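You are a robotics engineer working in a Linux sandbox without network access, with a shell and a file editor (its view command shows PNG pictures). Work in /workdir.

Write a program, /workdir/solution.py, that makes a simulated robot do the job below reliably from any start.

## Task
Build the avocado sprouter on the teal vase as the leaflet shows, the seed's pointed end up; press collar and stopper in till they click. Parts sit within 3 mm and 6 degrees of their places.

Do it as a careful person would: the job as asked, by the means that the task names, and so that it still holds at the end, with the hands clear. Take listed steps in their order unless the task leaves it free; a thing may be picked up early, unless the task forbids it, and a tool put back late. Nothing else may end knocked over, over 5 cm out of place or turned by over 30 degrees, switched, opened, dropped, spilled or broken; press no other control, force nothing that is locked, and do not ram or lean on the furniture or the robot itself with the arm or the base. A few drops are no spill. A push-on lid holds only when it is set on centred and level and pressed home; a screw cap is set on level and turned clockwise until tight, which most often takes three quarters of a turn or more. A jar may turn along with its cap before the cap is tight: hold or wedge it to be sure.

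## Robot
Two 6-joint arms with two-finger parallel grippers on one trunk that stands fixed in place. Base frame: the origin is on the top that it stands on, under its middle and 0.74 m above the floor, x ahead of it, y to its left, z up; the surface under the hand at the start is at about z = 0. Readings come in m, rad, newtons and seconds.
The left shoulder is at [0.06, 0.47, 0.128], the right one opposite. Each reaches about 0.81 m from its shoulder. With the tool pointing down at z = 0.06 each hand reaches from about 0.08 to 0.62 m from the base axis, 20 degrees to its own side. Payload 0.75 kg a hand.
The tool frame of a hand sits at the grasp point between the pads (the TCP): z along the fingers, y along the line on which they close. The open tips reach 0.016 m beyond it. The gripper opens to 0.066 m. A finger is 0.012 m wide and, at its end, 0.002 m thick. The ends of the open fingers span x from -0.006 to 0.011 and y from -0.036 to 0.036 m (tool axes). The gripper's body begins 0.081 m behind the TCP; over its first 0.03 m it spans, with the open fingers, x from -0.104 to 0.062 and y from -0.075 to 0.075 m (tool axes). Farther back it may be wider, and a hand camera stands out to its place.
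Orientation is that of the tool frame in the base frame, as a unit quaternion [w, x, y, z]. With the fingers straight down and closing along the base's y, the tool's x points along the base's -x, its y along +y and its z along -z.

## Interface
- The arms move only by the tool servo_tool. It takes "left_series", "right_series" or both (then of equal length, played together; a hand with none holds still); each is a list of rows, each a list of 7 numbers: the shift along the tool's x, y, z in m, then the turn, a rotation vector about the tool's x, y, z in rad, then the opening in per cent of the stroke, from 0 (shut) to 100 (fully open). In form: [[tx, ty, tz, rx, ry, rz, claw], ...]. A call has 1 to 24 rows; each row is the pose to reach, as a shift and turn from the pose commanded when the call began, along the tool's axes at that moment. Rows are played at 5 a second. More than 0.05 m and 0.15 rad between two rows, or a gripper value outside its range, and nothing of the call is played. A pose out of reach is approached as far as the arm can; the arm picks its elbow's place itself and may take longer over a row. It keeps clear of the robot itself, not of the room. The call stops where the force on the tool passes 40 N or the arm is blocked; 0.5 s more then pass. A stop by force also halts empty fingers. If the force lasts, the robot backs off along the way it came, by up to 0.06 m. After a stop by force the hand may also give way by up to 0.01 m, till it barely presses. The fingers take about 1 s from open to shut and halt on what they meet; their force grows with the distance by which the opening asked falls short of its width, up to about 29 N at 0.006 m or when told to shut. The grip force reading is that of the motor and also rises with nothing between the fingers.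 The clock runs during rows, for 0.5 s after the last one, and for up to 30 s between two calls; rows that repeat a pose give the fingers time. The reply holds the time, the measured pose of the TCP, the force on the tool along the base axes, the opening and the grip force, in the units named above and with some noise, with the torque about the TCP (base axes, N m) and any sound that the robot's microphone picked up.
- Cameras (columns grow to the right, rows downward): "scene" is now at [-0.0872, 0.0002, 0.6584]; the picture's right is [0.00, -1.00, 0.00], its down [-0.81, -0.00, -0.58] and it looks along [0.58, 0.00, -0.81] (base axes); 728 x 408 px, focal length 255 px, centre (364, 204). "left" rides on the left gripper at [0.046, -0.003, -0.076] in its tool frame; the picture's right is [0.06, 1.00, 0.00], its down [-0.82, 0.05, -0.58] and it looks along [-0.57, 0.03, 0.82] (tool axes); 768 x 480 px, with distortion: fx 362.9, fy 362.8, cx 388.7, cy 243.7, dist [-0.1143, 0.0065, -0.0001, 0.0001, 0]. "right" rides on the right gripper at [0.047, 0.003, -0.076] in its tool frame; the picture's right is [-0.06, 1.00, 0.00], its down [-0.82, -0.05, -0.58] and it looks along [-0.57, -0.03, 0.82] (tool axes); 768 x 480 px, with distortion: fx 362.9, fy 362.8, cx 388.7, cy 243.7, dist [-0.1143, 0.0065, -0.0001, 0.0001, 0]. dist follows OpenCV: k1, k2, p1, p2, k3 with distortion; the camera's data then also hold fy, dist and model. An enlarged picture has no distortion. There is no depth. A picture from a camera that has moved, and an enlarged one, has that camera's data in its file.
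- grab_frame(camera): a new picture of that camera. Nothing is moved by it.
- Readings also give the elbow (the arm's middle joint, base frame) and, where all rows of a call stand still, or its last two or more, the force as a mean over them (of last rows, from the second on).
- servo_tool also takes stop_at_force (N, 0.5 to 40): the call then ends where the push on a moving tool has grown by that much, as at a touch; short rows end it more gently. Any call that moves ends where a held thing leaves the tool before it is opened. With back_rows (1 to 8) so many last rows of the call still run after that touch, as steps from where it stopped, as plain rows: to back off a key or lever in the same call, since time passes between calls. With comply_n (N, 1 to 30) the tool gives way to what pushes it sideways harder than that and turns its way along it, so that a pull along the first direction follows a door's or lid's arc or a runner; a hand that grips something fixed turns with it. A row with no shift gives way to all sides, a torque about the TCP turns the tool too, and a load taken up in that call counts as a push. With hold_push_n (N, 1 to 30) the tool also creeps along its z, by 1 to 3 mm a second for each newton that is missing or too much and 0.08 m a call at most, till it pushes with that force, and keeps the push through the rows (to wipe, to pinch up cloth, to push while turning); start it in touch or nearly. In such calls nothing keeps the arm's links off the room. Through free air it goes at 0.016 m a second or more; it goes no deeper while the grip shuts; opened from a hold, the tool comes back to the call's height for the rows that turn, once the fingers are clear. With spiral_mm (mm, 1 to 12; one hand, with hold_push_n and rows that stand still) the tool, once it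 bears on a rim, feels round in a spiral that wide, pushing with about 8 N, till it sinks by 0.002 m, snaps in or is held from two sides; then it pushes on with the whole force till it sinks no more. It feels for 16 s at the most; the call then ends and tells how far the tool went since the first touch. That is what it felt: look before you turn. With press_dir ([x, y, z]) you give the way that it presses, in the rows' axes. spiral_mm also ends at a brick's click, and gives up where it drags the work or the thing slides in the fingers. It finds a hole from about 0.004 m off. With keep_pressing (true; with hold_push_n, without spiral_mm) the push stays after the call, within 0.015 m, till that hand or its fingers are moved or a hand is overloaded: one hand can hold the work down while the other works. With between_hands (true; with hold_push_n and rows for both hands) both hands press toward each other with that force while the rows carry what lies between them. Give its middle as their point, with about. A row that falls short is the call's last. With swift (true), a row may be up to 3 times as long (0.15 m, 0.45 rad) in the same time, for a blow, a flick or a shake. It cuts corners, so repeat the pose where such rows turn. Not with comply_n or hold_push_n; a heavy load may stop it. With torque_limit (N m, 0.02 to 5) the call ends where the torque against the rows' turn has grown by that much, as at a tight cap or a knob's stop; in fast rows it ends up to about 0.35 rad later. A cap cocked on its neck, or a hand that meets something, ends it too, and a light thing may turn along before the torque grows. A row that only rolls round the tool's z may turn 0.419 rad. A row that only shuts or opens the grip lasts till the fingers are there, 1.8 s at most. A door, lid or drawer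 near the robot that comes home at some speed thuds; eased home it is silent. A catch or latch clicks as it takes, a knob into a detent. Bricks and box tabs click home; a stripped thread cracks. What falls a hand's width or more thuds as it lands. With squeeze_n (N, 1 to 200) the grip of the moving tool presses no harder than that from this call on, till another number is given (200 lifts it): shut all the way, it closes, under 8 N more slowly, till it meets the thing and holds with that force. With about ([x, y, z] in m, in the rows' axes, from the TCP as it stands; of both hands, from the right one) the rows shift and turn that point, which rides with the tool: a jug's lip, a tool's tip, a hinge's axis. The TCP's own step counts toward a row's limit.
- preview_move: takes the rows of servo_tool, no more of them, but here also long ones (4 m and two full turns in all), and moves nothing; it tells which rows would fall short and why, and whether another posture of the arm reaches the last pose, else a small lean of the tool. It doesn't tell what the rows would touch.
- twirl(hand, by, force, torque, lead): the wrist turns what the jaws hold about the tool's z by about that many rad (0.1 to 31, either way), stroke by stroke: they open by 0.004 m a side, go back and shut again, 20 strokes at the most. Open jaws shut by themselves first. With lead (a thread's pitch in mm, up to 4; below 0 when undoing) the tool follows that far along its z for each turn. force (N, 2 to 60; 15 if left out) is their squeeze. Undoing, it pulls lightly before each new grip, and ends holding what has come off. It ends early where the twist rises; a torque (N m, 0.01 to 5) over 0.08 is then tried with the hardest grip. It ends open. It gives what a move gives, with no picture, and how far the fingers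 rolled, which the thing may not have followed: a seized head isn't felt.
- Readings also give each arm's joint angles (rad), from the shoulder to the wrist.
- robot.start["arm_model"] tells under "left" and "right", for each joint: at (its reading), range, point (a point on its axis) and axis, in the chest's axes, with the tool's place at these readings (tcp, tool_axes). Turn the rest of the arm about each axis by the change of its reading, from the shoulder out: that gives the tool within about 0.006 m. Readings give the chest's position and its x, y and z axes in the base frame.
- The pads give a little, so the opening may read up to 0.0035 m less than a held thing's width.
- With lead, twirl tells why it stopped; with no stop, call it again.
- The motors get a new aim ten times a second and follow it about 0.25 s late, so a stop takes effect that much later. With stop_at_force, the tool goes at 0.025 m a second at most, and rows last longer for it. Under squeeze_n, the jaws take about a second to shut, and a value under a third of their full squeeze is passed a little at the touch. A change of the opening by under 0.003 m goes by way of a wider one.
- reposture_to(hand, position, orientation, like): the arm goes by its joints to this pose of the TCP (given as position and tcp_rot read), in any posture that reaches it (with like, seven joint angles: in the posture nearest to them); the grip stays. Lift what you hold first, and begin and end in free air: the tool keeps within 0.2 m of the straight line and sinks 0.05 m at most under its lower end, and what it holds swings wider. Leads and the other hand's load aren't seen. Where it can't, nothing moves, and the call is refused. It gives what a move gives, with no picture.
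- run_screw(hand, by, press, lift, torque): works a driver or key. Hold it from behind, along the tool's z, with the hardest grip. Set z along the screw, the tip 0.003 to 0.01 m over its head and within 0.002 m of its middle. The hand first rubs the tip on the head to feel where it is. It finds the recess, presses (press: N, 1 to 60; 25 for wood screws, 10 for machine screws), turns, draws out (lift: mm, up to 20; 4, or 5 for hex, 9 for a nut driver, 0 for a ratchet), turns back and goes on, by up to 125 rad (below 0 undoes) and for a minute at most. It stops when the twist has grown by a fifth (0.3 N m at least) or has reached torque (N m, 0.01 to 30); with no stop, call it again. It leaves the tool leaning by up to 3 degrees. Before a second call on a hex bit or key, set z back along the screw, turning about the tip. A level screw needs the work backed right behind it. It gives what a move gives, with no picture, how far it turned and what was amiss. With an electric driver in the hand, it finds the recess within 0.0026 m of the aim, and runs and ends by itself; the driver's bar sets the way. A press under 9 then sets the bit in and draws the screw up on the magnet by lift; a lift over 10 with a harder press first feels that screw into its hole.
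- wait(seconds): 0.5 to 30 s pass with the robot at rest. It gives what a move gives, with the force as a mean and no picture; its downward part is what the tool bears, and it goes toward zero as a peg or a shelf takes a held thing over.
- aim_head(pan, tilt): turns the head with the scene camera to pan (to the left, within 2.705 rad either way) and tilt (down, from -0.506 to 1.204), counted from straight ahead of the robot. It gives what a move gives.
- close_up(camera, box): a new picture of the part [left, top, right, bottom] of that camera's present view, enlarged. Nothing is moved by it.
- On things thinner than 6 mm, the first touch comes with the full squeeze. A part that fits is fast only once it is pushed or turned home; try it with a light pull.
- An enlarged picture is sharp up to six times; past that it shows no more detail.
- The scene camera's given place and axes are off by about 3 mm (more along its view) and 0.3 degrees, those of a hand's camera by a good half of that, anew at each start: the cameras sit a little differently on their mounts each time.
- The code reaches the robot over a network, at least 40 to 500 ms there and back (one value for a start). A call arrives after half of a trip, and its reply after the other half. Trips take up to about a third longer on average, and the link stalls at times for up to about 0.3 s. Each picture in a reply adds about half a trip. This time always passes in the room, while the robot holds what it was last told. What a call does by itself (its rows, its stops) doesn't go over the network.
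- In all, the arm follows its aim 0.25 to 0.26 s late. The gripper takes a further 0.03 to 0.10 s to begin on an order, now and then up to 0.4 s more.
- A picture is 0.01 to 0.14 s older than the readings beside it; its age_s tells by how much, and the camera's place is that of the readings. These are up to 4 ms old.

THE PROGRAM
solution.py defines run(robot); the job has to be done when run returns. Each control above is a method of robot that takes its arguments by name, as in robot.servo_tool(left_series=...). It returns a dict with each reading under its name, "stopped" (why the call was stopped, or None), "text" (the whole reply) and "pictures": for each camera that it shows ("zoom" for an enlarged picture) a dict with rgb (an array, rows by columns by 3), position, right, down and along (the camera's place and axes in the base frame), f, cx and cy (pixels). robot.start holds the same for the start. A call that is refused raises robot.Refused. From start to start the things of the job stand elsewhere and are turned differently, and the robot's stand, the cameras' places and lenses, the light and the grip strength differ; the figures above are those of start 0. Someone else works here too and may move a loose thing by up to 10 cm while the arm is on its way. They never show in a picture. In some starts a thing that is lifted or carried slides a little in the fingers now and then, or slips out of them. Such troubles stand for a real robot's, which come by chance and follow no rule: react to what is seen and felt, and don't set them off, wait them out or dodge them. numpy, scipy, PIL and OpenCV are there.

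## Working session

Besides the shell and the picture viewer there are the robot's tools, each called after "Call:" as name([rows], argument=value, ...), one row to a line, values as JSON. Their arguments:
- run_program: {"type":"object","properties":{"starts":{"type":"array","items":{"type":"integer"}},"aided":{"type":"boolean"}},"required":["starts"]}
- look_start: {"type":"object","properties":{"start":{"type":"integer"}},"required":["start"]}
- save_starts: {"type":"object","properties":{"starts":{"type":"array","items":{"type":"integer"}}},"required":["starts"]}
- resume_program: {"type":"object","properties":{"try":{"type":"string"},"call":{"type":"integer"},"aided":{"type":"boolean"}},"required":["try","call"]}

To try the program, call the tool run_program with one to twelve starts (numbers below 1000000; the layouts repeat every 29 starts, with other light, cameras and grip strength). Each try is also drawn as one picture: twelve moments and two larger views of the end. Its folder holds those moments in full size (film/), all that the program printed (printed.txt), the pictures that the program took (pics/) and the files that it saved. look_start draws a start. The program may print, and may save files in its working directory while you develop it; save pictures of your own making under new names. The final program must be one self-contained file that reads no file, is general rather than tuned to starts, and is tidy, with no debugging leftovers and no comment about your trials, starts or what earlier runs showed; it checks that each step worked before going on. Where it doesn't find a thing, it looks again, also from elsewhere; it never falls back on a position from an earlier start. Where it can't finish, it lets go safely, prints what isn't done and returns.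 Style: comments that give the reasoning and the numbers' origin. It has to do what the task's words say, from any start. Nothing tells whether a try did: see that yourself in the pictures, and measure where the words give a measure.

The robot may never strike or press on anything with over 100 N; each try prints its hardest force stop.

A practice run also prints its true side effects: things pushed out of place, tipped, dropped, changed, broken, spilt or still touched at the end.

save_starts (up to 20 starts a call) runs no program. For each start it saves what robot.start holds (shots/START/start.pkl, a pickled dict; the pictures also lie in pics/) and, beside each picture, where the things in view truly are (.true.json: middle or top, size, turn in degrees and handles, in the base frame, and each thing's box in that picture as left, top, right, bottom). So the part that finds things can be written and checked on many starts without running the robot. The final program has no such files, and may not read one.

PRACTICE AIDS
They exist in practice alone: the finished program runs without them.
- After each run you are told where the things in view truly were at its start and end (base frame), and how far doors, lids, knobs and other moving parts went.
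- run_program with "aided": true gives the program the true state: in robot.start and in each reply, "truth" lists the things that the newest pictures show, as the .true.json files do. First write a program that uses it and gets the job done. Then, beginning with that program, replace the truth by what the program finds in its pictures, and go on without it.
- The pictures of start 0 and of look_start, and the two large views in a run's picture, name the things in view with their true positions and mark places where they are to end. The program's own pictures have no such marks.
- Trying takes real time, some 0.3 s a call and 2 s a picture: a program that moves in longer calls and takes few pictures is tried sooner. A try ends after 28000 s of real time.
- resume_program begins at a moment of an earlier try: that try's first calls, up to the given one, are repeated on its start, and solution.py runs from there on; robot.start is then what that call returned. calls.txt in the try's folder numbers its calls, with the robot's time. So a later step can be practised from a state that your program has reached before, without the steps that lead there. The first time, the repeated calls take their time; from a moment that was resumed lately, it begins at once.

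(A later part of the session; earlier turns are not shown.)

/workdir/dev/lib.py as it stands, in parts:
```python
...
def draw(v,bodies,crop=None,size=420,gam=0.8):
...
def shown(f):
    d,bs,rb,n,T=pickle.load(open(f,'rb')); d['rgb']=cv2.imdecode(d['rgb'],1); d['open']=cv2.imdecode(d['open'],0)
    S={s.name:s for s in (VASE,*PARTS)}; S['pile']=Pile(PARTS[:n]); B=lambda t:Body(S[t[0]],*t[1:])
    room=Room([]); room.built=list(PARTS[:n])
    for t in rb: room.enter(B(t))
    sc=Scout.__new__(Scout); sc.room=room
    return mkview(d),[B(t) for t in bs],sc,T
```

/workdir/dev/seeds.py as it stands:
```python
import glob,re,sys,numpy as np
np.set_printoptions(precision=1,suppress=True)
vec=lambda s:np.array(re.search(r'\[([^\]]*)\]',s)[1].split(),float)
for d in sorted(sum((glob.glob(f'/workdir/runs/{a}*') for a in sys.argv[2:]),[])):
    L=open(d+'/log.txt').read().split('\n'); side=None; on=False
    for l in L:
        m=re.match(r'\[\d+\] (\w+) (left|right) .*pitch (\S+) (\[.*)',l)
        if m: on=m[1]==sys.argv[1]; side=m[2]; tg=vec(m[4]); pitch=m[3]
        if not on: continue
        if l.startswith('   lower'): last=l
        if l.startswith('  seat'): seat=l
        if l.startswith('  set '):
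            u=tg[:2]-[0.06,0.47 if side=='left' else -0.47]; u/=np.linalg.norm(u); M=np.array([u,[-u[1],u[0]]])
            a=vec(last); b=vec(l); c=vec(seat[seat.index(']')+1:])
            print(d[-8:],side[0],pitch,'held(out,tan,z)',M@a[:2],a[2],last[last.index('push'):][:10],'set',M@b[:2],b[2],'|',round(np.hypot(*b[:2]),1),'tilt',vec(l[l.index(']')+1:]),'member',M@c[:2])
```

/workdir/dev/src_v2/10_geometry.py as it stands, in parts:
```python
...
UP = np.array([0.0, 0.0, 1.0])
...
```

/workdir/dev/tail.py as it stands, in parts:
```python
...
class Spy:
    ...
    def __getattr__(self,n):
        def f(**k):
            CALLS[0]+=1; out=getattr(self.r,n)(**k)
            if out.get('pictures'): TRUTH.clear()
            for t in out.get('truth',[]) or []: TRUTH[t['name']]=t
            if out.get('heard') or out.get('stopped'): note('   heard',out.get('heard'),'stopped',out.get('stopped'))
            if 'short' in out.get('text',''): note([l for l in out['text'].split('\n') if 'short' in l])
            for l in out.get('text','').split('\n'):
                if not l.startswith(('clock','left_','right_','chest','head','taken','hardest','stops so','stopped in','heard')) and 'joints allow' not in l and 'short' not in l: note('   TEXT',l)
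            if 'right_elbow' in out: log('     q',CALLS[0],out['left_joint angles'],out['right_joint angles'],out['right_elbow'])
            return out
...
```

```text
truly, at the end (base frame, m): sprouting vase middle [0.336, 0.157, 0.056], turned -152.0 degrees; seed cradle middle [0.336, 0.157, 0.126], turned -83.0 degrees; avocado seed middle [0.336, 0.156, 0.145], turned -102.0 degrees; glass dome middle [0.336, 0.157, 0.167], turned 86.0 degrees; cork collar middle [0.336, 0.157, 0.115], turned -75.0 degrees; vent stopper middle [0.336, 0.157, 0.211], turned -107.0 degrees
as an f, cx and cy of its own
[162]    TEXT 2.83 times; it has an f, cx and cy of its own
[162] cradle left 0.59 pitch 10 [0.338 0.161 0.117]
[164]    TEXT 2.83 times; it has an f, cx and cy of its own
[171]    TEXT 2.27 times; it has an f, cx and cy of its own
[181]    TEXT 2.01 times; it has an f, cx and cy of its own
[184]    TEXT 1.52 times; it has an f, cx and cy of its own
[188]    TEXT 1.68 times; it has an f, cx and cy of its own
[200]    TEXT 1.95 times; it has an f, cx and cy of its own
[202]    TEXT 2.79 times; it has an f, cx and cy of its own
[202] seed left 0.64 pitch 18 [0.339 0.161 0.122]
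[204]    TEXT 2.79 times; it has an f, cx and cy of its own
[211]    TEXT 2.55 times; it has an f, cx and cy of its own
[220]    TEXT 2.08 times; it has an f, cx and cy of its own
[223]    TEXT 1.49 times; it has an f, cx and cy of its own
[227]    TEXT 1.51 times; it has an f, cx and cy of its own
[235]    TEXT 1.62 times; it has an f, cx and cy of its own
[240]    TEXT 1.94 times; it has an f, cx and cy of its own
[242]    TEXT 2.72 times; it has an f, cx and cy of its own
[242] dome right 1.6 pitch 3 [ 0.12 -0.06  0.  ]
[244]    TEXT 2.72 times; it has an f, cx and cy of its own
[251]    TEXT 1.92 times; it has an f, cx and cy of its own
[258]    TEXT 1.14 times; it has an f, cx and cy of its own
[260]    TEXT 2.72 times; it has an f, cx and cy of its own
[265]    TEXT 1.10 times; it has an f, cx and cy of its own
[273]    TEXT 2.37 times; it has an f, cx and cy of its own
[273] dome left 0.31 pitch 17 [0.339 0.161 0.125]
[276]    TEXT 2.37 times; it has an f, cx and cy of its own
[283]    TEXT 1.69 times; it has an f, cx and cy of its own
[297]    TEXT 1.04 times; it has an f, cx and cy of its own
[300]    TEXT 1.02 times; it has an f, cx and cy of its own
[306]    TEXT 1.01 times; it has an f, cx and cy of its own
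[319]    TEXT 1.69 times; it has an f, cx and cy of its own
[321]    TEXT 2.43 times; it has an f, cx and cy of its own
[321] stopper left 0.85 pitch 25 [0.339 0.161 0.199]
[324]    TEXT 2.43 times; it has an f, cx and cy of its own
[331]    TEXT 3.10 times; it has an f, cx and cy of its own
[341]    TEXT 2.77 times; it has an f, cx and cy of its own
[344]    TEXT 1.67 times; it has an f, cx and cy of its own
[348]    TEXT 1.75 times; it has an f, cx and cy of its own
[354]    heard snap stopped None
[359]    TEXT 2.12 times; it has an f, cx and cy of its own
[361]    TEXT 3.49 times; it has an f, cx and cy of its own
The sprouter is built.

start 121: the program ran to its end; ended at 541 s after 312 calls; force stops 0; side effects: none; picture: runs/054_start121/film.png
truly, at the start (base frame, m): sprouting vase middle [0.273, 0.091, 0.056], turned -99.0 degrees; seed cradle middle [0.418, -0.031, 0.011], turned 35.0 degrees; avocado seed middle [0.324, -0.34, 0.022], turned 133.0 degrees; glass dome middle [0.193, -0.059, 0.042], turned 44.0 degrees; cork collar middle [0.356, -0.118, 0.016], turned -90.0 degrees; vent stopper middle [0.266, -0.129, 0.017], turned -37.0 degrees; sprouter parts tray middle [0.322, -0.17, 0.007], turned -90.0 degrees; sprouter leaflet middle [0.597, 0.022, 0.133], turned -84.0 degrees
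truly, at the end (base frame, m): sprouting vase middle [0.216, 0.106, 0.056], turned -98.0 degrees; seed cradle middle [0.216, 0.106, 0.126], turned 52.0 degrees; avocado seed middle [0.216, 0.107, 0.145], turned 144.0 degrees; glass dome middle [0.216, 0.106, 0.167], turned 60.0 degrees; cork collar middle [0.216, 0.106, 0.115], turned -60.0 degrees; vent stopper middle [0.216, 0.106, 0.211], turned -61.0 degrees
es; it has an f, cx and cy of its own
[95]    TEXT 1.53 times; it has an f, cx and cy of its own
[107]    TEXT 1.95 times; it has an f, cx and cy of its own
[107] press
[110]    TEXT 2.16 times; it has an f, cx and cy of its own
[115]    heard snap stopped None
[121]    TEXT 2.67 times; it has an f, cx and cy of its own
[121] cradle right 0.82 pitch 19 [0.218 0.103 0.118]
[123]    TEXT 2.67 times; it has an f, cx and cy of its own
[130]    TEXT 2.33 times; it has an f, cx and cy of its own
[141]    TEXT 2.06 times; it has an f, cx and cy of its own
[144]    TEXT 1.68 times; it has an f, cx and cy of its own
[150]    TEXT 1.71 times; it has an f, cx and cy of its own
[162]    TEXT 2.11 times; it has an f, cx and cy of its own
[165]    TEXT 2.67 times; it has an f, cx and cy of its own
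[165] seed right 1.17 pitch 24 [0.218 0.103 0.122]
[167]    TEXT 2.67 times; it has an f, cx and cy of its own
[174]    TEXT 2.43 times; it has an f, cx and cy of its own
[184]    TEXT 1.96 times; it has an f, cx and cy of its own
[187]    TEXT 1.56 times; it has an f, cx and cy of its own
[193]    TEXT 1.57 times; it has an f, cx and cy of its own
[201]    TEXT 1.57 times; it has an f, cx and cy of its own
[209]    TEXT 2.03 times; it has an f, cx and cy of its own
[212]    TEXT 3.61 times; it has an f, cx and cy of its own
[212] dome left 0.32 pitch 18 [0.218 0.104 0.125]
[215]    TEXT 3.61 times; it has an f, cx and cy of its own
[222]    TEXT 1.73 times; it has an f, cx and cy of its own
[238]    TEXT 1.05 times; it has an f, cx and cy of its own
[241]    TEXT 1.04 times; it has an f, cx and cy of its own
[248]    TEXT 1.05 times; it has an f, cx and cy of its own
[259]    TEXT 1.75 times; it has an f, cx and cy of its own
[261]    TEXT 3.24 times; it has an f, cx and cy of its own
[261] stopper left 1.12 pitch 25 [0.218 0.104 0.199]
[264]    TEXT 3.24 times; it has an f, cx and cy of its own
[271]    TEXT 3.05 times; it has an f, cx and cy of its own
[281]    TEXT 2.72 times; it has an f, cx and cy of its own
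[284]    TEXT 1.70 times; it has an f, cx and cy of its own
[288]    TEXT 1.76 times; it has an f, cx and cy of its own
[297]    TEXT 2.02 times; it has an f, cx and cy of its own
[297] press
[300]    TEXT 2.21 times; it has an f, cx and cy of its own
[306]    heard snap, pop stopped None
[308]    heard snap stopped None
[309]    heard pop stopped None
[310]    heard snap stopped None
[312]    TEXT 3.09 times; it has an f, cx and cy of its own
The sprouter is built.

start 139: the program ran to its end; ended at 714 s after 363 calls; force stops 0; side effects: none; picture: runs/054_start139/film.png
truly, at the start (base frame, m): sprouting vase middle [0.289, 0.14, 0.056], turned 104.0 degrees; seed cradle middle [0.299, 0.039, 0.01], turned 77.0 degrees; avocado seed middle [0.348, -0.097, 0.027], turned -27.0 degrees; glass dome middle [0.375, -0.248, 0.047], turned -64.0 degrees; cork collar middle [0.24, -0.343, 0.011], turned -137.0 degrees; vent stopper middle [0.18, -0.121, 0.012], turned -94.0 degrees; sprouter parts tray middle [0.322, -0.17, 0.007], turned -90.0 degrees; sprouter leaflet middle [0.593, 0.105, 0.133], turned -97.0 degrees
truly, at the end (base frame, m): sprouting vase middle [0.289, 0.14, 0.056], turned 105.0 degrees; seed cradle middle [0.289, 0.14, 0.126], turned 60.0 degrees; avocado seed middle [0.289, 0.139, 0.145], turned -27.0 degrees; glass dome middle [0.288, 0.14, 0.167], turned -3.0 degrees; cork collar middle [0.289, 0.14, 0.115], turned -77.0 degrees; vent stopper middle [0.288, 0.14, 0.211], turned -83.0 degrees
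[150]    heard snap stopped None
[153]    TEXT 3.52 times; it has an f, cx and cy of its own
[153] cradle left 0.74 pitch 2 [0.287 0.14  0.118]
[155]    TEXT 3.52 times; it has an f, cx and cy of its own
[162]    TEXT 2.18 times; it has an f, cx and cy of its own
[178]    TEXT 1.86 times; it has an f, cx and cy of its own
[181]    TEXT 1.53 times; it has an f, cx and cy of its own
[185]    TEXT 1.65 times; it has an f, cx and cy of its own
[194]    TEXT 1.89 times; it has an f, cx and cy of its own
[196]    TEXT 3.52 times; it has an f, cx and cy of its own
[196] seed left 0.83 pitch 25 [0.287 0.14  0.123]
[199]    TEXT 3.52 times; it has an f, cx and cy of its own
[206]    TEXT 2.42 times; it has an f, cx and cy of its own
[216]    TEXT 1.95 times; it has an f, cx and cy of its own
[219]    TEXT 1.52 times; it has an f, cx and cy of its own
[224]    TEXT 1.51 times; it has an f, cx and cy of its own
[232]    TEXT 1.53 times; it has an f, cx and cy of its own
[238]    TEXT 2.02 times; it has an f, cx and cy of its own
[240]    TEXT 3.52 times; it has an f, cx and cy of its own
[240] dome right 1.56 pitch 10 [0.16 0.   0.  ]
[242]    TEXT 3.52 times; it has an f, cx and cy of its own
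[249]    TEXT 1.78 times; it has an f, cx and cy of its own
[260]    TEXT 1.06 times; it has an f, cx and cy of its own
[262]    TEXT 3.71 times; it has an f, cx and cy of its own
[267]    TEXT 1.02 times; it has an f, cx and cy of its own
[274]    TEXT 3.32 times; it has an f, cx and cy of its own
[274] dome left 0.26 pitch 9 [0.287 0.141 0.125]
[276]    TEXT 3.32 times; it has an f, cx and cy of its own
[283]    TEXT 1.91 times; it has an f, cx and cy of its own
[293]    TEXT 1.03 times; it has an f, cx and cy of its own
[296]    TEXT 1.01 times; it has an f, cx and cy of its own
[302]    TEXT 1.03 times; it has an f, cx and cy of its own
[317]    TEXT 1.82 times; it has an f, cx and cy of its own
[319]    TEXT 3.26 times; it has an f, cx and cy of its own
[319] stopper left 0.77 pitch 17 [0.286 0.141 0.2  ]
[322]    TEXT 3.26 times; it has an f, cx and cy of its own
[329]    TEXT 3.01 times; it has an f, cx and cy of its own
[340]    TEXT 2.67 times; it has an f, cx and cy of its own
[343]    TEXT 1.73 times; it has an f, cx and cy of its own
[347]    TEXT 1.78 times; it has an f, cx and cy of its own
[357]    heard snap stopped None
[361]    TEXT 1.98 times; it has an f, cx and cy of its own
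[363]    TEXT 3.92 times; it has an f, cx and cy of its own
The sprouter is built.

start 155: the program ran to its end; ended at 633 s after 278 calls; force stops 0; side effects: none; picture: runs/054_start155/film.png
truly, at the start (base frame, m): sprouting vase middle [0.205, 0.017, 0.056], turned -178.0 degrees; seed cradle middle [0.087, -0.148, 0.01], turned 98.0 degrees; avocado seed middle [0.32, -0.12, 0.027], turned -18.0 degrees; glass dome middle [0.241, -0.396, 0.042], turned 143.0 degrees; cork collar middle [0.327, 0.117, 0.011], turned 151.0 degrees; vent stopper middle [0.375, -0.291, 0.012], turned -8.0 degrees; sprouter parts tray middle [0.272, -0.22, 0.007], turned -90.0 degrees; sprouter leaflet middle [0.527, 0.023, 0.133], turned -83.0 degrees
truly, at the end (base frame, m): sprouting vase middle [0.205, 0.017, 0.056], turned -178.0 degrees; seed cradle middle [0.205, 0.017, 0.126], turned 83.0 degrees; avocado seed middle [0.206, 0.018, 0.145], turned 42.0 degrees; glass dome middle [0.206, 0.016, 0.167], turned 173.0 degrees; cork collar middle [0.205, 0.017, 0.115], turned 138.0 degrees; vent stopper middle [0.206, 0.016, 0.211], turned 67.0 degrees
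4 times; it has an f, cx and cy of its own
[60]    TEXT 1.86 times; it has an f, cx and cy of its own
[67]    TEXT 1.63 times; it has an f, cx and cy of its own
[70]    TEXT 1.46 times; it has an f, cx and cy of its own
[75]    TEXT 1.51 times; it has an f, cx and cy of its own
[86]    TEXT 1.83 times; it has an f, cx and cy of its own
[86] press
[89]    TEXT 1.91 times; it has an f, cx and cy of its own
[95]    heard snap stopped None
[99]    TEXT 2.74 times; it has an f, cx and cy of its own
[99] cradle right 0.7 pitch 11 [0.207 0.016 0.118]
[102]    TEXT 2.74 times; it has an f, cx and cy of its own
[109]    TEXT 2.23 times; it has an f, cx and cy of its own
[117]    TEXT 1.95 times; it has an f, cx and cy of its own
[120]    TEXT 1.53 times; it has an f, cx and cy of its own
[126]    TEXT 1.62 times; it has an f, cx and cy of its own
[138]    TEXT 1.93 times; it has an f, cx and cy of its own
[141]    TEXT 3.14 times; it has an f, cx and cy of its own
[141] seed right 0.7 pitch 11 [0.206 0.016 0.122]
[143]    TEXT 3.14 times; it has an f, cx and cy of its own
[150]    TEXT 2.56 times; it has an f, cx and cy of its own
[163]    TEXT 2.05 times; it has an f, cx and cy of its own
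[166]    TEXT 1.46 times; it has an f, cx and cy of its own
[172]    TEXT 1.50 times; it has an f, cx and cy of its own
[180]    TEXT 1.58 times; it has an f, cx and cy of its own
[195]    TEXT 1.94 times; it has an f, cx and cy of its own
[198]    TEXT 3.14 times; it has an f, cx and cy of its own
[198] dome right 0.6 pitch 10 [0.207 0.016 0.125]
[200]    TEXT 3.14 times; it has an f, cx and cy of its own
[207]    TEXT 1.76 times; it has an f, cx and cy of its own
[214]    TEXT 1.00 times; it has an f, cx and cy of its own
[218]    TEXT 0.98 times; it has an f, cx and cy of its own
[224]    TEXT 0.98 times; it has an f, cx and cy of its own
[236]    TEXT 1.81 times; it has an f, cx and cy of its own
[238]    TEXT 3.74 times; it has an f, cx and cy of its own
[238] stopper right 1.33 pitch 18 [0.207 0.016 0.199]
[240]    TEXT 3.74 times; it has an f, cx and cy of its own
[247]    TEXT 3.02 times; it has an f, cx and cy of its own
[256]    TEXT 2.67 times; it has an f, cx and cy of its own
[259]    TEXT 1.66 times; it has an f, cx and cy of its own
[265]    TEXT 1.69 times; it has an f, cx and cy of its own
[272]    heard snap stopped None
[276]    TEXT 1.97 times; it has an f, cx and cy of its own
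[278]    TEXT 3.68 times; it has an f, cx and cy of its own
The sprouter is built.

start 156: the program ran to its end; ended at 493 s after 268 calls; force stops 0; side effects: none; picture: runs/054_start156/film.png
truly, at the start (base frame, m): sprouting vase middle [0.135, 0.087, 0.056], turned -7.0 degrees; seed cradle middle [0.25, -0.247, 0.015], turned -123.0 degrees; avocado seed middle [0.217, -0.165, 0.027], turned -170.0 degrees; glass dome middle [0.088, -0.18, 0.042], turned 56.0 degrees; cork collar middle [0.32, 0.063, 0.011], turned 155.0 degrees; vent stopper middle [0.367, -0.248, 0.012], turned -120.0 degrees; sprouter leaflet middle [0.492, 0.054, 0.133], turned -95.0 degrees; sprouter parts tray middle [0.222, -0.17, 0.007], turned -90.0 degrees
truly, at the end (base frame, m): sprouting vase middle [0.135, 0.087, 0.056], turned -7.0 degrees; seed cradle middle [0.135, 0.087, 0.126], turned -93.0 degrees; avocado seed middle [0.135, 0.087, 0.145], turned -170.0 degrees; glass dome middle [0.135, 0.086, 0.167], turned 71.0 degrees; cork collar middle [0.135, 0.087, 0.115], turned 140.0 degrees; vent stopper middle [0.135, 0.086, 0.211], turned -120.0 degrees
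imes; it has an f, cx and cy of its own
[64]    TEXT 1.86 times; it has an f, cx and cy of its own
[71]    TEXT 1.59 times; it has an f, cx and cy of its own
[74]    TEXT 1.45 times; it has an f, cx and cy of its own
[78]    TEXT 1.50 times; it has an f, cx and cy of its own
[89]    TEXT 1.79 times; it has an f, cx and cy of its own
[89] press
[92]    TEXT 1.87 times; it has an f, cx and cy of its own
[98]    heard snap stopped None
[101]    TEXT 2.68 times; it has an f, cx and cy of its own
[101] cradle right 0.85 pitch 17 [0.14  0.086 0.117]
[103]    TEXT 2.68 times; it has an f, cx and cy of its own
[110]    TEXT 2.30 times; it has an f, cx and cy of its own
[117]    TEXT 2.07 times; it has an f, cx and cy of its own
[120]    TEXT 1.59 times; it has an f, cx and cy of its own
[126]    TEXT 1.69 times; it has an f, cx and cy of its own
[136]    TEXT 1.98 times; it has an f, cx and cy of its own
[139]    TEXT 2.68 times; it has an f, cx and cy of its own
[139] seed right 0.8 pitch 16 [0.139 0.085 0.123]
[142]    TEXT 2.68 times; it has an f, cx and cy of its own
[149]    TEXT 2.52 times; it has an f, cx and cy of its own
[160]    TEXT 2.06 times; it has an f, cx and cy of its own
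[163]    TEXT 1.52 times; it has an f, cx and cy of its own
[169]    TEXT 1.53 times; it has an f, cx and cy of its own
[176]    TEXT 1.60 times; it has an f, cx and cy of its own
[183]    TEXT 2.02 times; it has an f, cx and cy of its own
[186]    TEXT 2.68 times; it has an f, cx and cy of its own
[186] dome left 0.59 pitch 26 [0.139 0.085 0.125]
[189]    TEXT 2.68 times; it has an f, cx and cy of its own
[196]    TEXT 1.71 times; it has an f, cx and cy of its own
[205]    TEXT 1.01 times; it has an f, cx and cy of its own
[209]    TEXT 1.01 times; it has an f, cx and cy of its own
[215]    TEXT 1.01 times; it has an f, cx and cy of its own
[228]    TEXT 1.67 times; it has an f, cx and cy of its own
[230]    TEXT 2.96 times; it has an f, cx and cy of its own
[230] stopper right 1.23 pitch 25 [0.14  0.085 0.199]
[232]    TEXT 2.96 times; it has an f, cx and cy of its own
[239]    TEXT 3.10 times; it has an f, cx and cy of its own
[247]    TEXT 2.75 times; it has an f, cx and cy of its own
[250]    TEXT 1.70 times; it has an f, cx and cy of its own
[255]    TEXT 1.71 times; it has an f, cx and cy of its own
[261]    heard snap stopped None
[265]    TEXT 2.08 times; it has an f, cx and cy of its own
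[268]    TEXT 3.68 times; it has an f, cx and cy of its own
The sprouter is built.

start 157: the program ran to its end; ended at 795 s after 366 calls; force stops 0; side effects: none; picture: runs/054_start157/film.png
truly, at the start (base frame, m): sprouting vase middle [0.297, 0.06, 0.056], turned 36.0 degrees; seed cradle middle [0.177, 0.006, 0.01], turned 160.0 degrees; avocado seed middle [0.256, -0.259, 0.027], turned -116.0 degrees; glass dome middle [0.255, -0.083, 0.047], turned 131.0 degrees; cork collar middle [0.165, -0.087, 0.016], turned 173.0 degrees; vent stopper middle [0.119, -0.216, 0.012], turned 90.0 degrees; sprouter leaflet middle [0.502, 0.065, 0.133], turned -93.0 degrees; sprouter parts tray middle [0.222, -0.17, 0.007], turned -90.0 degrees
truly, at the end (base frame, m): sprouting vase middle [0.333, 0.104, 0.056], turned 36.0 degrees; seed cradle middle [0.333, 0.104, 0.126], turned 170.0 degrees; avocado seed middle [0.333, 0.104, 0.145], turned -90.0 degrees; glass dome middle [0.332, 0.105, 0.167], turned 161.0 degrees; cork collar middle [0.333, 0.104, 0.115], turned -132.0 degrees; vent stopper middle [0.332, 0.105, 0.211], turned -164.0 degrees
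x and cy of its own
[162] seed right 1.97 pitch 9 [0.16 0.02 0.  ]
[164]    TEXT 2.72 times; it has an f, cx and cy of its own
[171]    TEXT 2.58 times; it has an f, cx and cy of its own
[180]    TEXT 2.11 times; it has an f, cx and cy of its own
[182]    TEXT 2.72 times; it has an f, cx and cy of its own
[187]    TEXT 1.53 times; it has an f, cx and cy of its own
[195]    TEXT 2.72 times; it has an f, cx and cy of its own
[195] seed left 0.58 pitch 9 [0.33  0.107 0.122]
[197]    TEXT 2.72 times; it has an f, cx and cy of its own
[204]    TEXT 2.54 times; it has an f, cx and cy of its own
[212]    TEXT 2.06 times; it has an f, cx and cy of its own
[215]    TEXT 1.52 times; it has an f, cx and cy of its own
[220]    TEXT 1.52 times; it has an f, cx and cy of its own
[227]    TEXT 1.58 times; it has an f, cx and cy of its own
[237]    TEXT 2.01 times; it has an f, cx and cy of its own
[239]    TEXT 2.65 times; it has an f, cx and cy of its own
[239] dome left 0.36 pitch 18 [0.33  0.107 0.125]
[242]    TEXT 2.65 times; it has an f, cx and cy of its own
[249]    TEXT 1.79 times; it has an f, cx and cy of its own
[259]    TEXT 1.02 times; it has an f, cx and cy of its own
[262]    TEXT 1.02 times; it has an f, cx and cy of its own
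[266]    TEXT 1.02 times; it has an f, cx and cy of its own
[277]    TEXT 1.73 times; it has an f, cx and cy of its own
[279]    TEXT 2.40 times; it has an f, cx and cy of its own
[279] stopper right 2.4 pitch 2 [0.16 0.02 0.  ]
[282]    TEXT 2.40 times; it has an f, cx and cy of its own
[289]    TEXT 3.02 times; it has an f, cx and cy of its own
[298]    TEXT 2.64 times; it has an f, cx and cy of its own
[300]    TEXT 3.92 times; it has an f, cx and cy of its own
[305]    TEXT 1.74 times; it has an f, cx and cy of its own
[315]    TEXT 2.67 times; it has an f, cx and cy of its own
[315] stopper left 0.72 pitch 9 [0.329 0.107 0.199]
[317]    TEXT 2.67 times; it has an f, cx and cy of its own
[324]    TEXT 2.92 times; it has an f, cx and cy of its own
[331]    TEXT 2.64 times; it has an f, cx and cy of its own
[334]    TEXT 1.70 times; it has an f, cx and cy of its own
[338]    TEXT 1.68 times; it has an f, cx and cy of its own
[351]    TEXT 1.92 times; it has an f, cx and cy of its own
[351] press
[354]    TEXT 2.02 times; it has an f, cx and cy of its own
[362]    heard snap stopped None
[363]    heard pop stopped None
[364]    heard snap stopped None
[366]    TEXT 3.74 times; it has an f, cx and cy of its own
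The sprouter is built.

start 158: the program ran to its end; ended at 849 s after 422 calls; force stops 0; side effects: none; picture: runs/054_start158/film.png
truly, at the start (base frame, m): sprouting vase middle [0.165, 0.163, 0.056], turned -160.0 degrees; seed cradle middle [0.331, 0.018, 0.01], turned -96.0 degrees; avocado seed middle [0.329, -0.231, 0.022], turned 5.0 degrees; glass dome middle [0.075, -0.257, 0.042], turned -131.0 degrees; cork collar middle [0.22, -0.21, 0.016], turned 101.0 degrees; vent stopper middle [-0.023, -0.08, 0.012], turned -138.0 degrees; sprouter parts tray middle [0.222, -0.17, 0.007], turned -90.0 degrees; sprouter leaflet middle [0.498, 0.064, 0.133], turned -86.0 degrees
truly, at the end (base frame, m): sprouting vase middle [0.165, 0.163, 0.056], turned -160.0 degrees; seed cradle middle [0.165, 0.163, 0.126], turned -112.0 degrees; avocado seed middle [0.165, 0.163, 0.145], turned -8.0 degrees; glass dome middle [0.164, 0.164, 0.167], turned -131.0 degrees; cork collar middle [0.165, 0.163, 0.115], turned 130.0 degrees; vent stopper middle [0.164, 0.164, 0.211], turned 42.0 degrees
1.54 times; it has an f, cx and cy of its own
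[225]    TEXT 1.65 times; it has an f, cx and cy of its own
[228]   peck failed seed [ 1.7 -0.4 -0. ]
[232]    TEXT 1.55 times; it has an f, cx and cy of its own
[240]    TEXT 1.65 times; it has an f, cx and cy of its own
[244]   peck failed seed [ 1.5  0.1 -0. ]
[248]    TEXT 1.57 times; it has an f, cx and cy of its own
[255]    TEXT 1.62 times; it has an f, cx and cy of its own
[263]    TEXT 2.00 times; it has an f, cx and cy of its own
[265]    TEXT 2.74 times; it has an f, cx and cy of its own
[265] dome right 1.78 pitch -6 [0.14 0.   0.  ]
[269]    TEXT 2.74 times; it has an f, cx and cy of its own
[273]    TEXT 2.03 times; it has an f, cx and cy of its own
[278]    TEXT 2.03 times; it has an f, cx and cy of its own
[285]    TEXT 1.21 times; it has an f, cx and cy of its own
[287]    TEXT 2.74 times; it has an f, cx and cy of its own
[292]    TEXT 1.19 times; it has an f, cx and cy of its own
[300]    TEXT 2.74 times; it has an f, cx and cy of its own
[300] dome left 0.26 pitch 10 [0.166 0.163 0.125]
[302]    TEXT 2.74 times; it has an f, cx and cy of its own
[309]    TEXT 1.81 times; it has an f, cx and cy of its own
[317]    TEXT 1.05 times; it has an f, cx and cy of its own
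[320]    TEXT 1.01 times; it has an f, cx and cy of its own
[326]    TEXT 1.01 times; it has an f, cx and cy of its own
[336]    TEXT 1.76 times; it has an f, cx and cy of its own
[338]    TEXT 2.52 times; it has an f, cx and cy of its own
[338] stopper right 2.89 pitch -12 [0.14 0.   0.  ]
[342]    TEXT 2.52 times; it has an f, cx and cy of its own
[351]    TEXT 3.11 times; it has an f, cx and cy of its own
[360]    TEXT 2.70 times; it has an f, cx and cy of its own
[364]    TEXT 4.25 times; it has an f, cx and cy of its own
[369]    TEXT 1.81 times; it has an f, cx and cy of its own
[376]    TEXT 4.25 times; it has an f, cx and cy of its own
[376] stopper left 0.7 pitch 10 [0.166 0.164 0.199]
[378]    TEXT 4.25 times; it has an f, cx and cy of its own
[385]    TEXT 3.02 times; it has an f, cx and cy of its own
[396]    TEXT 2.69 times; it has an f, cx and cy of its own
[399]    TEXT 1.64 times; it has an f, cx and cy of its own
[403]    TEXT 1.71 times; it has an f, cx and cy of its own
[411]    TEXT 1.97 times; it has an f, cx and cy of its own
[411] press
[414]    TEXT 1.91 times; it has an f, cx and cy of its own
[419]    heard snap stopped None
[422]    TEXT 4.04 times; it has an f, cx and cy of its own
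The sprouter is built.

start 159: the program ran to its end; ended at 639 s after 355 calls; force stops 0; side effects: none; picture: runs/054_start159/film.png
truly, at the start (base frame, m): sprouting vase middle [0.287, 0.084, 0.056], turned 162.0 degrees; seed cradle middle [0.146, -0.09, 0.01], turned -89.0 degrees; avocado seed middle [0.232, -0.338, 0.022], turned -133.0 degrees; glass dome middle [0.405, -0.011, 0.042], turned 152.0 degrees; cork collar middle [0.434, -0.096, 0.011], turned 87.0 degrees; vent stopper middle [0.22, -0.192, 0.012], turned 180.0 degrees; sprouter parts tray middle [0.322, -0.17, 0.007], turned -78.0 degrees; sprouter leaflet middle [0.598, 0.06, 0.133], turned -88.0 degrees
truly, at the end (base frame, m): sprouting vase middle [0.287, 0.084, 0.056], turned 162.0 degrees; seed cradle middle [0.286, 0.084, 0.126], turned -74.0 degrees; avocado seed middle [0.286, 0.085, 0.145], turned -13.0 degrees; glass dome middle [0.286, 0.083, 0.167], turned -180.0 degrees; cork collar middle [0.287, 0.084, 0.115], turned 118.0 degrees; vent stopper middle [0.286, 0.083, 0.211], turned -112.0 degrees
 0.37 pitch 18 [0.285 0.085 0.125]
[206]    TEXT 3.00 times; it has an f, cx and cy of its own
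[213]    TEXT 1.78 times; it has an f, cx and cy of its own
[224]    TEXT 1.00 times; it has an f, cx and cy of its own
[225]    heard None stopped stopped in row 8 (left hand): the held thing left the tool; the commanded pose is now the measured one
[225] Setback: the left arm was stopped: stopped in row 8 (left hand): the held thing left the tool; the commanded pose is now the measured one
[229]    TEXT 2.65 times; it has an f, cx and cy of its own
[230]    TEXT 2.63 times; it has an f, cx and cy of its own
[231]    TEXT 2.63 times; it has an f, cx and cy of its own
[232]    TEXT 2.62 times; it has an f, cx and cy of its own
[233]    TEXT 2.62 times; it has an f, cx and cy of its own
[234]    TEXT 2.62 times; it has an f, cx and cy of its own
[235]    TEXT 3.85 times; it has an f, cx and cy of its own
[236]    TEXT 7.70 times; it has an f, cx and cy of its own
[237]    TEXT 5.59 times; it has an f, cx and cy of its own
[238]    TEXT 2.96 times; it has an f, cx and cy of its own
[238] dome left 0.43 pitch 18 [0.282 0.084 0.126]
[240]    TEXT 2.96 times; it has an f, cx and cy of its own
[247]    TEXT 1.77 times; it has an f, cx and cy of its own
[257]    TEXT 1.00 times; it has an f, cx and cy of its own
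[260]    TEXT 0.99 times; it has an f, cx and cy of its own
[267]    TEXT 0.99 times; it has an f, cx and cy of its own
[282]    TEXT 1.80 times; it has an f, cx and cy of its own
[284]    TEXT 2.91 times; it has an f, cx and cy of its own
[284] stopper right 2.3 pitch 2 [ 0.12 -0.08  0.  ]
[286]    TEXT 2.91 times; it has an f, cx and cy of its own
[293]    TEXT 2.99 times; it has an f, cx and cy of its own
[302]    TEXT 2.68 times; it has an f, cx and cy of its own
[304]    TEXT 3.26 times; it has an f, cx and cy of its own
[309]    TEXT 1.76 times; it has an f, cx and cy of its own
[318]    TEXT 2.33 times; it has an f, cx and cy of its own
[318] stopper left 0.69 pitch 9 [0.284 0.085 0.199]
[320]    TEXT 2.33 times; it has an f, cx and cy of its own
[327]    TEXT 2.94 times; it has an f, cx and cy of its own
[333]    TEXT 2.63 times; it has an f, cx and cy of its own
[336]    TEXT 1.63 times; it has an f, cx and cy of its own
[340]    TEXT 1.69 times; it has an f, cx and cy of its own
[348]    heard snap stopped None
[353]    TEXT 1.95 times; it has an f, cx and cy of its own
[355]    TEXT 3.11 times; it has an f, cx and cy of its own
The sprouter is built.

start 161: the program ran to its end; ended at 594 s after 319 calls; force stops 0; side effects: none; picture: runs/054_start161/film.png
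truly, at the start (base frame, m): sprouting vase middle [0.166, 0.046, 0.056], turned -44.0 degrees; seed cradle middle [0.261, -0.251, 0.015], turned 45.0 degrees; avocado seed middle [0.358, -0.26, 0.022], turned -91.0 degrees; glass dome middle [0.173, -0.381, 0.042], turned 75.0 degrees; cork collar middle [0.073, -0.167, 0.011], turned -3.0 degrees; vent stopper middle [0.037, -0.234, 0.012], turned -9.0 degrees; sprouter parts tray middle [0.222, -0.22, 0.007], turned -90.0 degrees; sprouter leaflet middle [0.501, -0.075, 0.133], turned -94.0 degrees
truly, at the end (base frame, m): sprouting vase middle [0.166, 0.046, 0.056], turned -44.0 degrees; seed cradle middle [0.166, 0.046, 0.126], turned 75.0 degrees; avocado seed middle [0.166, 0.046, 0.145], turned -46.0 degrees; glass dome middle [0.165, 0.046, 0.167], turned 29.0 degrees; cork collar middle [0.166, 0.046, 0.115], turned -15.0 degrees; vent stopper middle [0.165, 0.046, 0.211], turned 35.0 degrees
 pitch 10 [0.159 0.048 0.117]
[110]    TEXT 2.27 times; it has an f, cx and cy of its own
[117]    TEXT 2.19 times; it has an f, cx and cy of its own
[123]    TEXT 1.94 times; it has an f, cx and cy of its own
[126]    TEXT 1.52 times; it has an f, cx and cy of its own
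[132]    TEXT 1.64 times; it has an f, cx and cy of its own
[148]    TEXT 1.95 times; it has an f, cx and cy of its own
[151]    TEXT 2.27 times; it has an f, cx and cy of its own
[151] seed right 0.69 pitch 9 [0.159 0.047 0.122]
[153]    TEXT 2.27 times; it has an f, cx and cy of its own
[160]    TEXT 2.55 times; it has an f, cx and cy of its own
[170]    TEXT 2.06 times; it has an f, cx and cy of its own
[173]    TEXT 1.47 times; it has an f, cx and cy of its own
[178]    TEXT 1.51 times; it has an f, cx and cy of its own
[186]    TEXT 1.59 times; it has an f, cx and cy of its own
[194]    TEXT 1.95 times; it has an f, cx and cy of its own
[197]    TEXT 2.70 times; it has an f, cx and cy of its own
[197] dome right 2.4 pitch -20 [ 0.26 -0.04  0.  ]
[199]    TEXT 2.70 times; it has an f, cx and cy of its own
[206]    TEXT 2.01 times; it has an f, cx and cy of its own
[213]    TEXT 1.28 times; it has an f, cx and cy of its own
[215]    TEXT 2.85 times; it has an f, cx and cy of its own
[220]    TEXT 1.28 times; it has an f, cx and cy of its own
[228]    TEXT 2.85 times; it has an f, cx and cy of its own
[228] dome left 0.31 pitch 9 [0.159 0.047 0.125]
[231]    TEXT 2.85 times; it has an f, cx and cy of its own
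[238]    TEXT 1.80 times; it has an f, cx and cy of its own
[245]    TEXT 1.06 times; it has an f, cx and cy of its own
[248]    TEXT 1.02 times; it has an f, cx and cy of its own
[254]    TEXT 1.02 times; it has an f, cx and cy of its own
[265]    TEXT 1.79 times; it has an f, cx and cy of its own
[267]    TEXT 2.58 times; it has an f, cx and cy of its own
[267] stopper right 1.17 pitch 17 [0.16  0.046 0.199]
[270]    TEXT 2.58 times; it has an f, cx and cy of its own
[278]    TEXT 2.94 times; it has an f, cx and cy of its own
[286]    TEXT 2.67 times; it has an f, cx and cy of its own
[289]    TEXT 1.65 times; it has an f, cx and cy of its own
[295]    TEXT 1.66 times; it has an f, cx and cy of its own
[303]    TEXT 1.96 times; it has an f, cx and cy of its own
[303] press
[306]    TEXT 2.15 times; it has an f, cx and cy of its own
[313]    heard snap, pop stopped None
[314]    heard snap stopped None
[319]    TEXT 3.46 times; it has an f, cx and cy of its own
The sprouter is built.
```

```bash
cd /workdir && sed -i "s/and 'joints allow' not in l/and 'joints allow' not in l and 'of its own' not in l/" dev/tail.py && grep -h TEXT runs/054*/log.txt | grep -v 'of its own' | cut -d' ' -f5- | sort | uniq -c | head; echo; grep -v -E 'TEXT|     q ' runs/054_start146/log.txt | sed -n '/peck dome/,/ set /p' | cut -c1-170 | grep -v nudge | head -50; echo; grep -v -E 'TEXT|     q |nudge' runs/054_start159/log.txt | sed -n '/^\[20.\] dome/,/^\[238\]/p' | cut -c1-150 | grep -v -E 'spot|^    '; echo;  grep -v -E 'TEXT|     q |nudge' runs/054_start145/log.txt | sed -n '/^\[195\] dome/,/^\[233\]/p' | cut -c1-150 | grep -v -E 'spot|^    '; python3 dev/seeds.py dome 054
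```

```text
  peck dome 0.0006 0.0011
   lower [-0.4 -0.5  6.7] tilt 0.4 push -0.4 1
   lower [-0.3 -0.6  2.6] tilt 0.2 push -1.2 1
   lower [ 0.4 -0.4 -0.7] tilt 0.2 push -0.5 1
   lower [-0.  -0.   5.3] tilt 0.2 push -0.5 1
   lower [ 0.  -0.1  4.2] tilt 0.4 push 3.4 1
   lower [ 0.1 -0.1  4.3] tilt 0.6 push 5.0 1
[301]   peck failed dome [ 0.  -0.1  4.3]
      refit 0.36 0.4
  load [ 0.5 -0.1  0.6] [-0.1 -1.3  0. ] 0.36 0.0525 | mine [331.3 101.1 180.3] 1.5
      refit 0.71 0.72
  seat cradle [331.6 100.2   0.1] 0.71 [ 0.3  0.1 -0. ] 0.58 | mine [332.  100.3 126.3] 0.0
  peck dome 0.0012 0.0015
   lower [-0.3  0.6  5.3] tilt 1.1 push -5.1 1
   lower [ 0.4 -1.4  3.8] tilt 1.7 push 0.2 1
   lower [ 0.7 -1.5  1.1] tilt 1.8 push -2.7 1
   lower [ 1.3 -0.6  0.1] tilt 1.8 push -2.6 1
   lower [-0.  -0.   6.1] tilt 1.8 push -2.6 1
   lower [0.1 0.4 4.8] tilt 1.9 push -0.5 1
   lower [-0.  -0.2  4. ] tilt 2.4 push 3.4 1
   lower [ 0.1 -0.3  4.1] tilt 2.7 push 4.7 1
[316]   peck failed dome [ 0.7 -0.1  4.2]
      refit 0.4 0.41
  load [ 0.6 -0.   0.5] [ 0.  -0.9 -0. ] 0.4 0.0525 | mine [330.1 101.7 180.4] 3.1
      refit 0.72 0.72
  seat cradle [331.7 100.2   0.3] 0.72 [ 0.3  0.2 -0. ] 0.58 | mine [332.1 100.4 126.5] 0.0
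  peck dome 0.0002 0.0019
   lower [ 0.6 -0.6  6.9] tilt 0.3 push -0.4 1
   lower [0.5 0.1 3.1] tilt 0.3 push -1.1 1
   lower [-0.6 -0.2 -1.7] tilt 0.3 push -3.0 1
   lower [-0.  -0.   4.3] tilt 0.3 push -3.0 1
   lower [-0.4  0.4  1.7] tilt 0.3 push 2.7 1
   lower [-0.3  0.2  1.7] tilt 0.3 push 6.2 1
      refit 0.68 0.68
  seat cradle [331.2 100.3   0.3] 0.68 [ 0.1 -0.  -0.1] 0.64 | mine [331.4 100.1 126.5] 0.0
      refit 0.71 0.69
  set [-0.5  0.6 -0.6] [ 0.1 -0.1] 0.71 | mine [330.9 100.7 166.7] 0.2

[204] dome left 0.37 pitch 18 [0.285 0.085 0.125]
  route left 0.1 0.025 1 3 10
  confirm vase zoom_on 0.66
  confirm dome zoom_on 0.65
  confirm stopper zoom_on 0.83
learn left 0.92 13 moved [ 0.  -0.1  0. ] [-0.  0.  0.] rms 0.21 0.37
  standoff [ 0.  -0.  -0.2] [ 0. -0.  1.] 0.63 | mine [403.7 -10.7  41.3] 0.1
  arrive [ 1.4  0.1 -0.4]
  width 0.053
  load [-0.   0.3 -0.7] [-0.2 -0.2  0.1] 0.61 0.053 | mine [403.8  -9.8  52.1] 0.4
  direct 0.16
  route left 0.1 0.025 16 3 3
[225]    heard None stopped stopped in row 8 (left hand): the held thing left the tool; the commanded pose is now the measured one
[225] Setback: the left arm was stopped: stopped in row 8 (left hand): the held thing left the tool; the commanded pose is now the measured one
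  route left 0.1 0.025 1 3 1
tray 0.071
  found vase [0.02 0.01 1.  ] | mine [283.2  84.2  55.8] 1.4
  perched? dome 0.18
  found stopper [ 0. -0.  1.] | mine [ 218.8 -192.    11.5] 0.1
  found dome [-0.  0.  1.] | mine [408.  -11.9  41.3] 0.3
  confirm vase zoom_on 0.67
  confirm dome zoom_on 0.72
  confirm stopper zoom_on 0.89
  direct 0.43
[238] dome left 0.43 pitch 18 [0.282 0.084 0.126]

[195] dome right 1.52 pitch 25 [0.333 0.072 0.125]
  route right 0.1 0.025 1 3 1
  confirm vase zoom_on 0.75
  confirm dome zoom_on 0.67
  confirm stopper zoom_on 0.88
learn right 0.94 24 moved [-0.1  0.2 -0.2] [0.06 0.04 0.  ] rms 0.22 0.69
  standoff [-0.5  0.4  0.4] [ 0. -0.  1.] 0.74 | mine [ 243.8 -324.2   41.8] 0.2
  arrive [-0.9  0.2  2. ]
  width 0.0534
  load [ 0.2  0.2 -0.4] [ 0.1 -0.2 -0. ] 0.67 0.0534 | mine [ 242.6 -325.3   59.8] 0.9
  direct inf
  route right 0.1 0.025 3 3 19
  confirm vase look_at 0.76
  confirm stopper zoom_on 0.9
  load [-0.2  0.1  0.5] [ 0.6  0.  -0.3] 0.68 0.0525 | mine [139.9  83.5  62.4] 0.8
   lower [-0.9  0.3  6.2] tilt 0.1 push -0.6 1
   lower [-0.7 -0.3  3.8] tilt 0.3 push -1.4 1
   lower [-0.6  0.7  0.2] tilt 1.1 push 2.6 1
  route right 0.1 0.025 10 3 1
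  confirm vase zoom_on 0.7
  confirm dome zoom_on 0.7
  confirm stopper zoom_on 0.84
  direct 0.31
[233] dome left 0.31 pitch 9 [0.333 0.072 0.125]
start121 l 18 held(out,tan,z) [-0.6  0.1] 0.6 push 1.1 1 set [-0.3 -0.4] -0.1 | 0.5 tilt [ 0.5 -0.3] member [ 0.5 -0. ]
start134 l 17 held(out,tan,z) [0.1 0. ] 0.0 push 1.9 1 set [-0.2 -0.7] -0.3 | 0.8 tilt [ 0.6 -0.3] member [0.1 0. ]
start139 l 9 held(out,tan,z) [-0.3 -0.2] 0.5 push -0.3  set [-1.  -0.4] -0.4 | 1.1 tilt [0.2 0. ] member [0. 0.]
start143 l 10 held(out,tan,z) [-0.3 -0.1] 0.4 push -0.2  set [-1.   0.5] -0.2 | 1.1 tilt [ 0.1 -0.2] member [-0.1 -0.2]
start145 l 9 held(out,tan,z) [-0.1  0.3] 0.3 push -0.7  set [-0.8 -0.4] -1.2 | 0.9 tilt [ 0.2 -0.1] member [ 0.2 -0.4]
start146 l 9 held(out,tan,z) [-0.3 -0.1] 1.7 push 6.2 1 set [-0.8 -0. ] -0.6 | 0.8 tilt [ 0.1 -0.1] member [0.1 0.1]
start155 r 10 held(out,tan,z) [0.2 0.2] 0.6 push -0.5  set [-0.2 -0.5] -0.7 | 0.5 tilt [0.1 0.2] member [ 0.2 -0. ]
start156 l 26 held(out,tan,z) [-0.1 -0.1] 0.0 push 0.0 1 set [0.7 0.3] 0.1 | 0.7 tilt [0.1 0.1] member [0.8 0.3]
start157 l 18 held(out,tan,z) [-0.3 -0. ] 0.1 push 1.5 1 set [-0.4 -0.1] -0.2 | 0.4 tilt [ 0.2 -0.1] member [-0.1 -0. ]
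start158 l 10 held(out,tan,z) [-0.2 -0.6] -0.1 push 0.0 1 set [-1.1 -0.4] -0.4 | 1.1 tilt [ 0.2 -0. ] member [-0.1 -0.1]
start159 l 18 held(out,tan,z) [0.5 0.5] 0.6 push 0.7 1 set [ 0.1 -0.6] 0.4 | 0.6 tilt [0.7 0. ] member [-0.  -0.1]
start161 l 9 held(out,tan,z) [ 0.3 -0.1] 0.4 push 0.9 1 set [-0.1 -0.3] -0.5 | 0.3 tilt [ 0.1 -0.1] member [ 0.2 -0. ]
```

```bash
cd /workdir && grep -E '^  load|^\[.*dome' runs/054_start146/log.txt | tail -16 | cut -c1-110; ls runs/054_start146 | grep -E 'dbg_(2[89]|3[012]).*load.pkl' | tr '\n' ' '; python3 - <<'E'
exec(open('/workdir/dev/lib.py').read())
ims=[]
for c in (286,289,294,320):
    v,bs,sc,T=shown(f'runs/054_start146/dbg_{c}_load.pkl'); print(v.size)
    ims.append(draw(v,bs,(bs[0].middle+0.005*UP,0.062),640))
cv2.imwrite('/tmp/a.png',np.vstack([np.hstack(ims[:2]),np.hstack(ims[2:])]))
E
```

```text
[236] dome right 1.66 pitch 3 [0.16 0.   0.  ]
  load [0.  0.5 0. ] [ 0.1  0.1 -0. ] 0.6 0.0529 | mine [ 245.9 -289.6   65.3] 0.5
  load [ 0.8 -0.   1. ] [-0.3 -0.7  0. ] 0.65 0.0524 | mine [159.7  -0.8  60.7] 0.8
[270] dome left 0.29 pitch 9 [0.332 0.1   0.125]
  load [ 0.2  1.  -0.1] [ 0.1 -0.  -0. ] 0.6 0.0525 | mine [161.4   0.7  54.9] 0.9
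  load [0. 0. 0.] [ 0. -0. -0.] 0.58 0.0525 | mine [336.3  96.5 227.5] 1.2
  load [0.1 0.1 0.7] [ 0.2 -0.1 -0. ] 0.36 0.0525 | mine [332.9 100.7 183.9] 0.4
[301]   peck failed dome [ 0.  -0.1  4.3]
  load [ 0.5 -0.1  0.6] [-0.1 -1.3  0. ] 0.36 0.0525 | mine [331.3 101.1 180.3] 1.5
[316]   peck failed dome [ 0.7 -0.1  4.2]
  load [ 0.6 -0.   0.5] [ 0.  -0.9 -0. ] 0.4 0.0525 | mine [330.1 101.7 180.4] 3.1
  load [-0.5  0.4 -0.1] [ 0.  -0.1 -0. ] 0.91 0.0243 | mine [ 492.8 -275.8   25.8] 0.7
  load [-0.1  0.1  0.2] [-0.1  0.2  0. ] 0.83 0.0243 | mine [239.4 -19.   31.7] 0.2
  load [ 0.2  0.9 -0. ] [ 0.4  0.  -0.1] 0.9 0.0242 | mine [242.  -21.4  27.8] 0.4
  load [-0.1  0.   0.2] [-0.1 -0.1  0. ] 0.85 0.0242 | mine [334.8  93.3 235.9] 0.3
  load [-0.  0.  0.] [-0.1 -0.1  0. ] 0.86 0.0242 | mine [330.9 100.4 226.2] 0.6
dbg_286_load.pkl dbg_289_load.pkl dbg_294_load.pkl dbg_305_load.pkl dbg_320_load.pkl [768 480]
[768 480]
[768 480]
[768 480]
```

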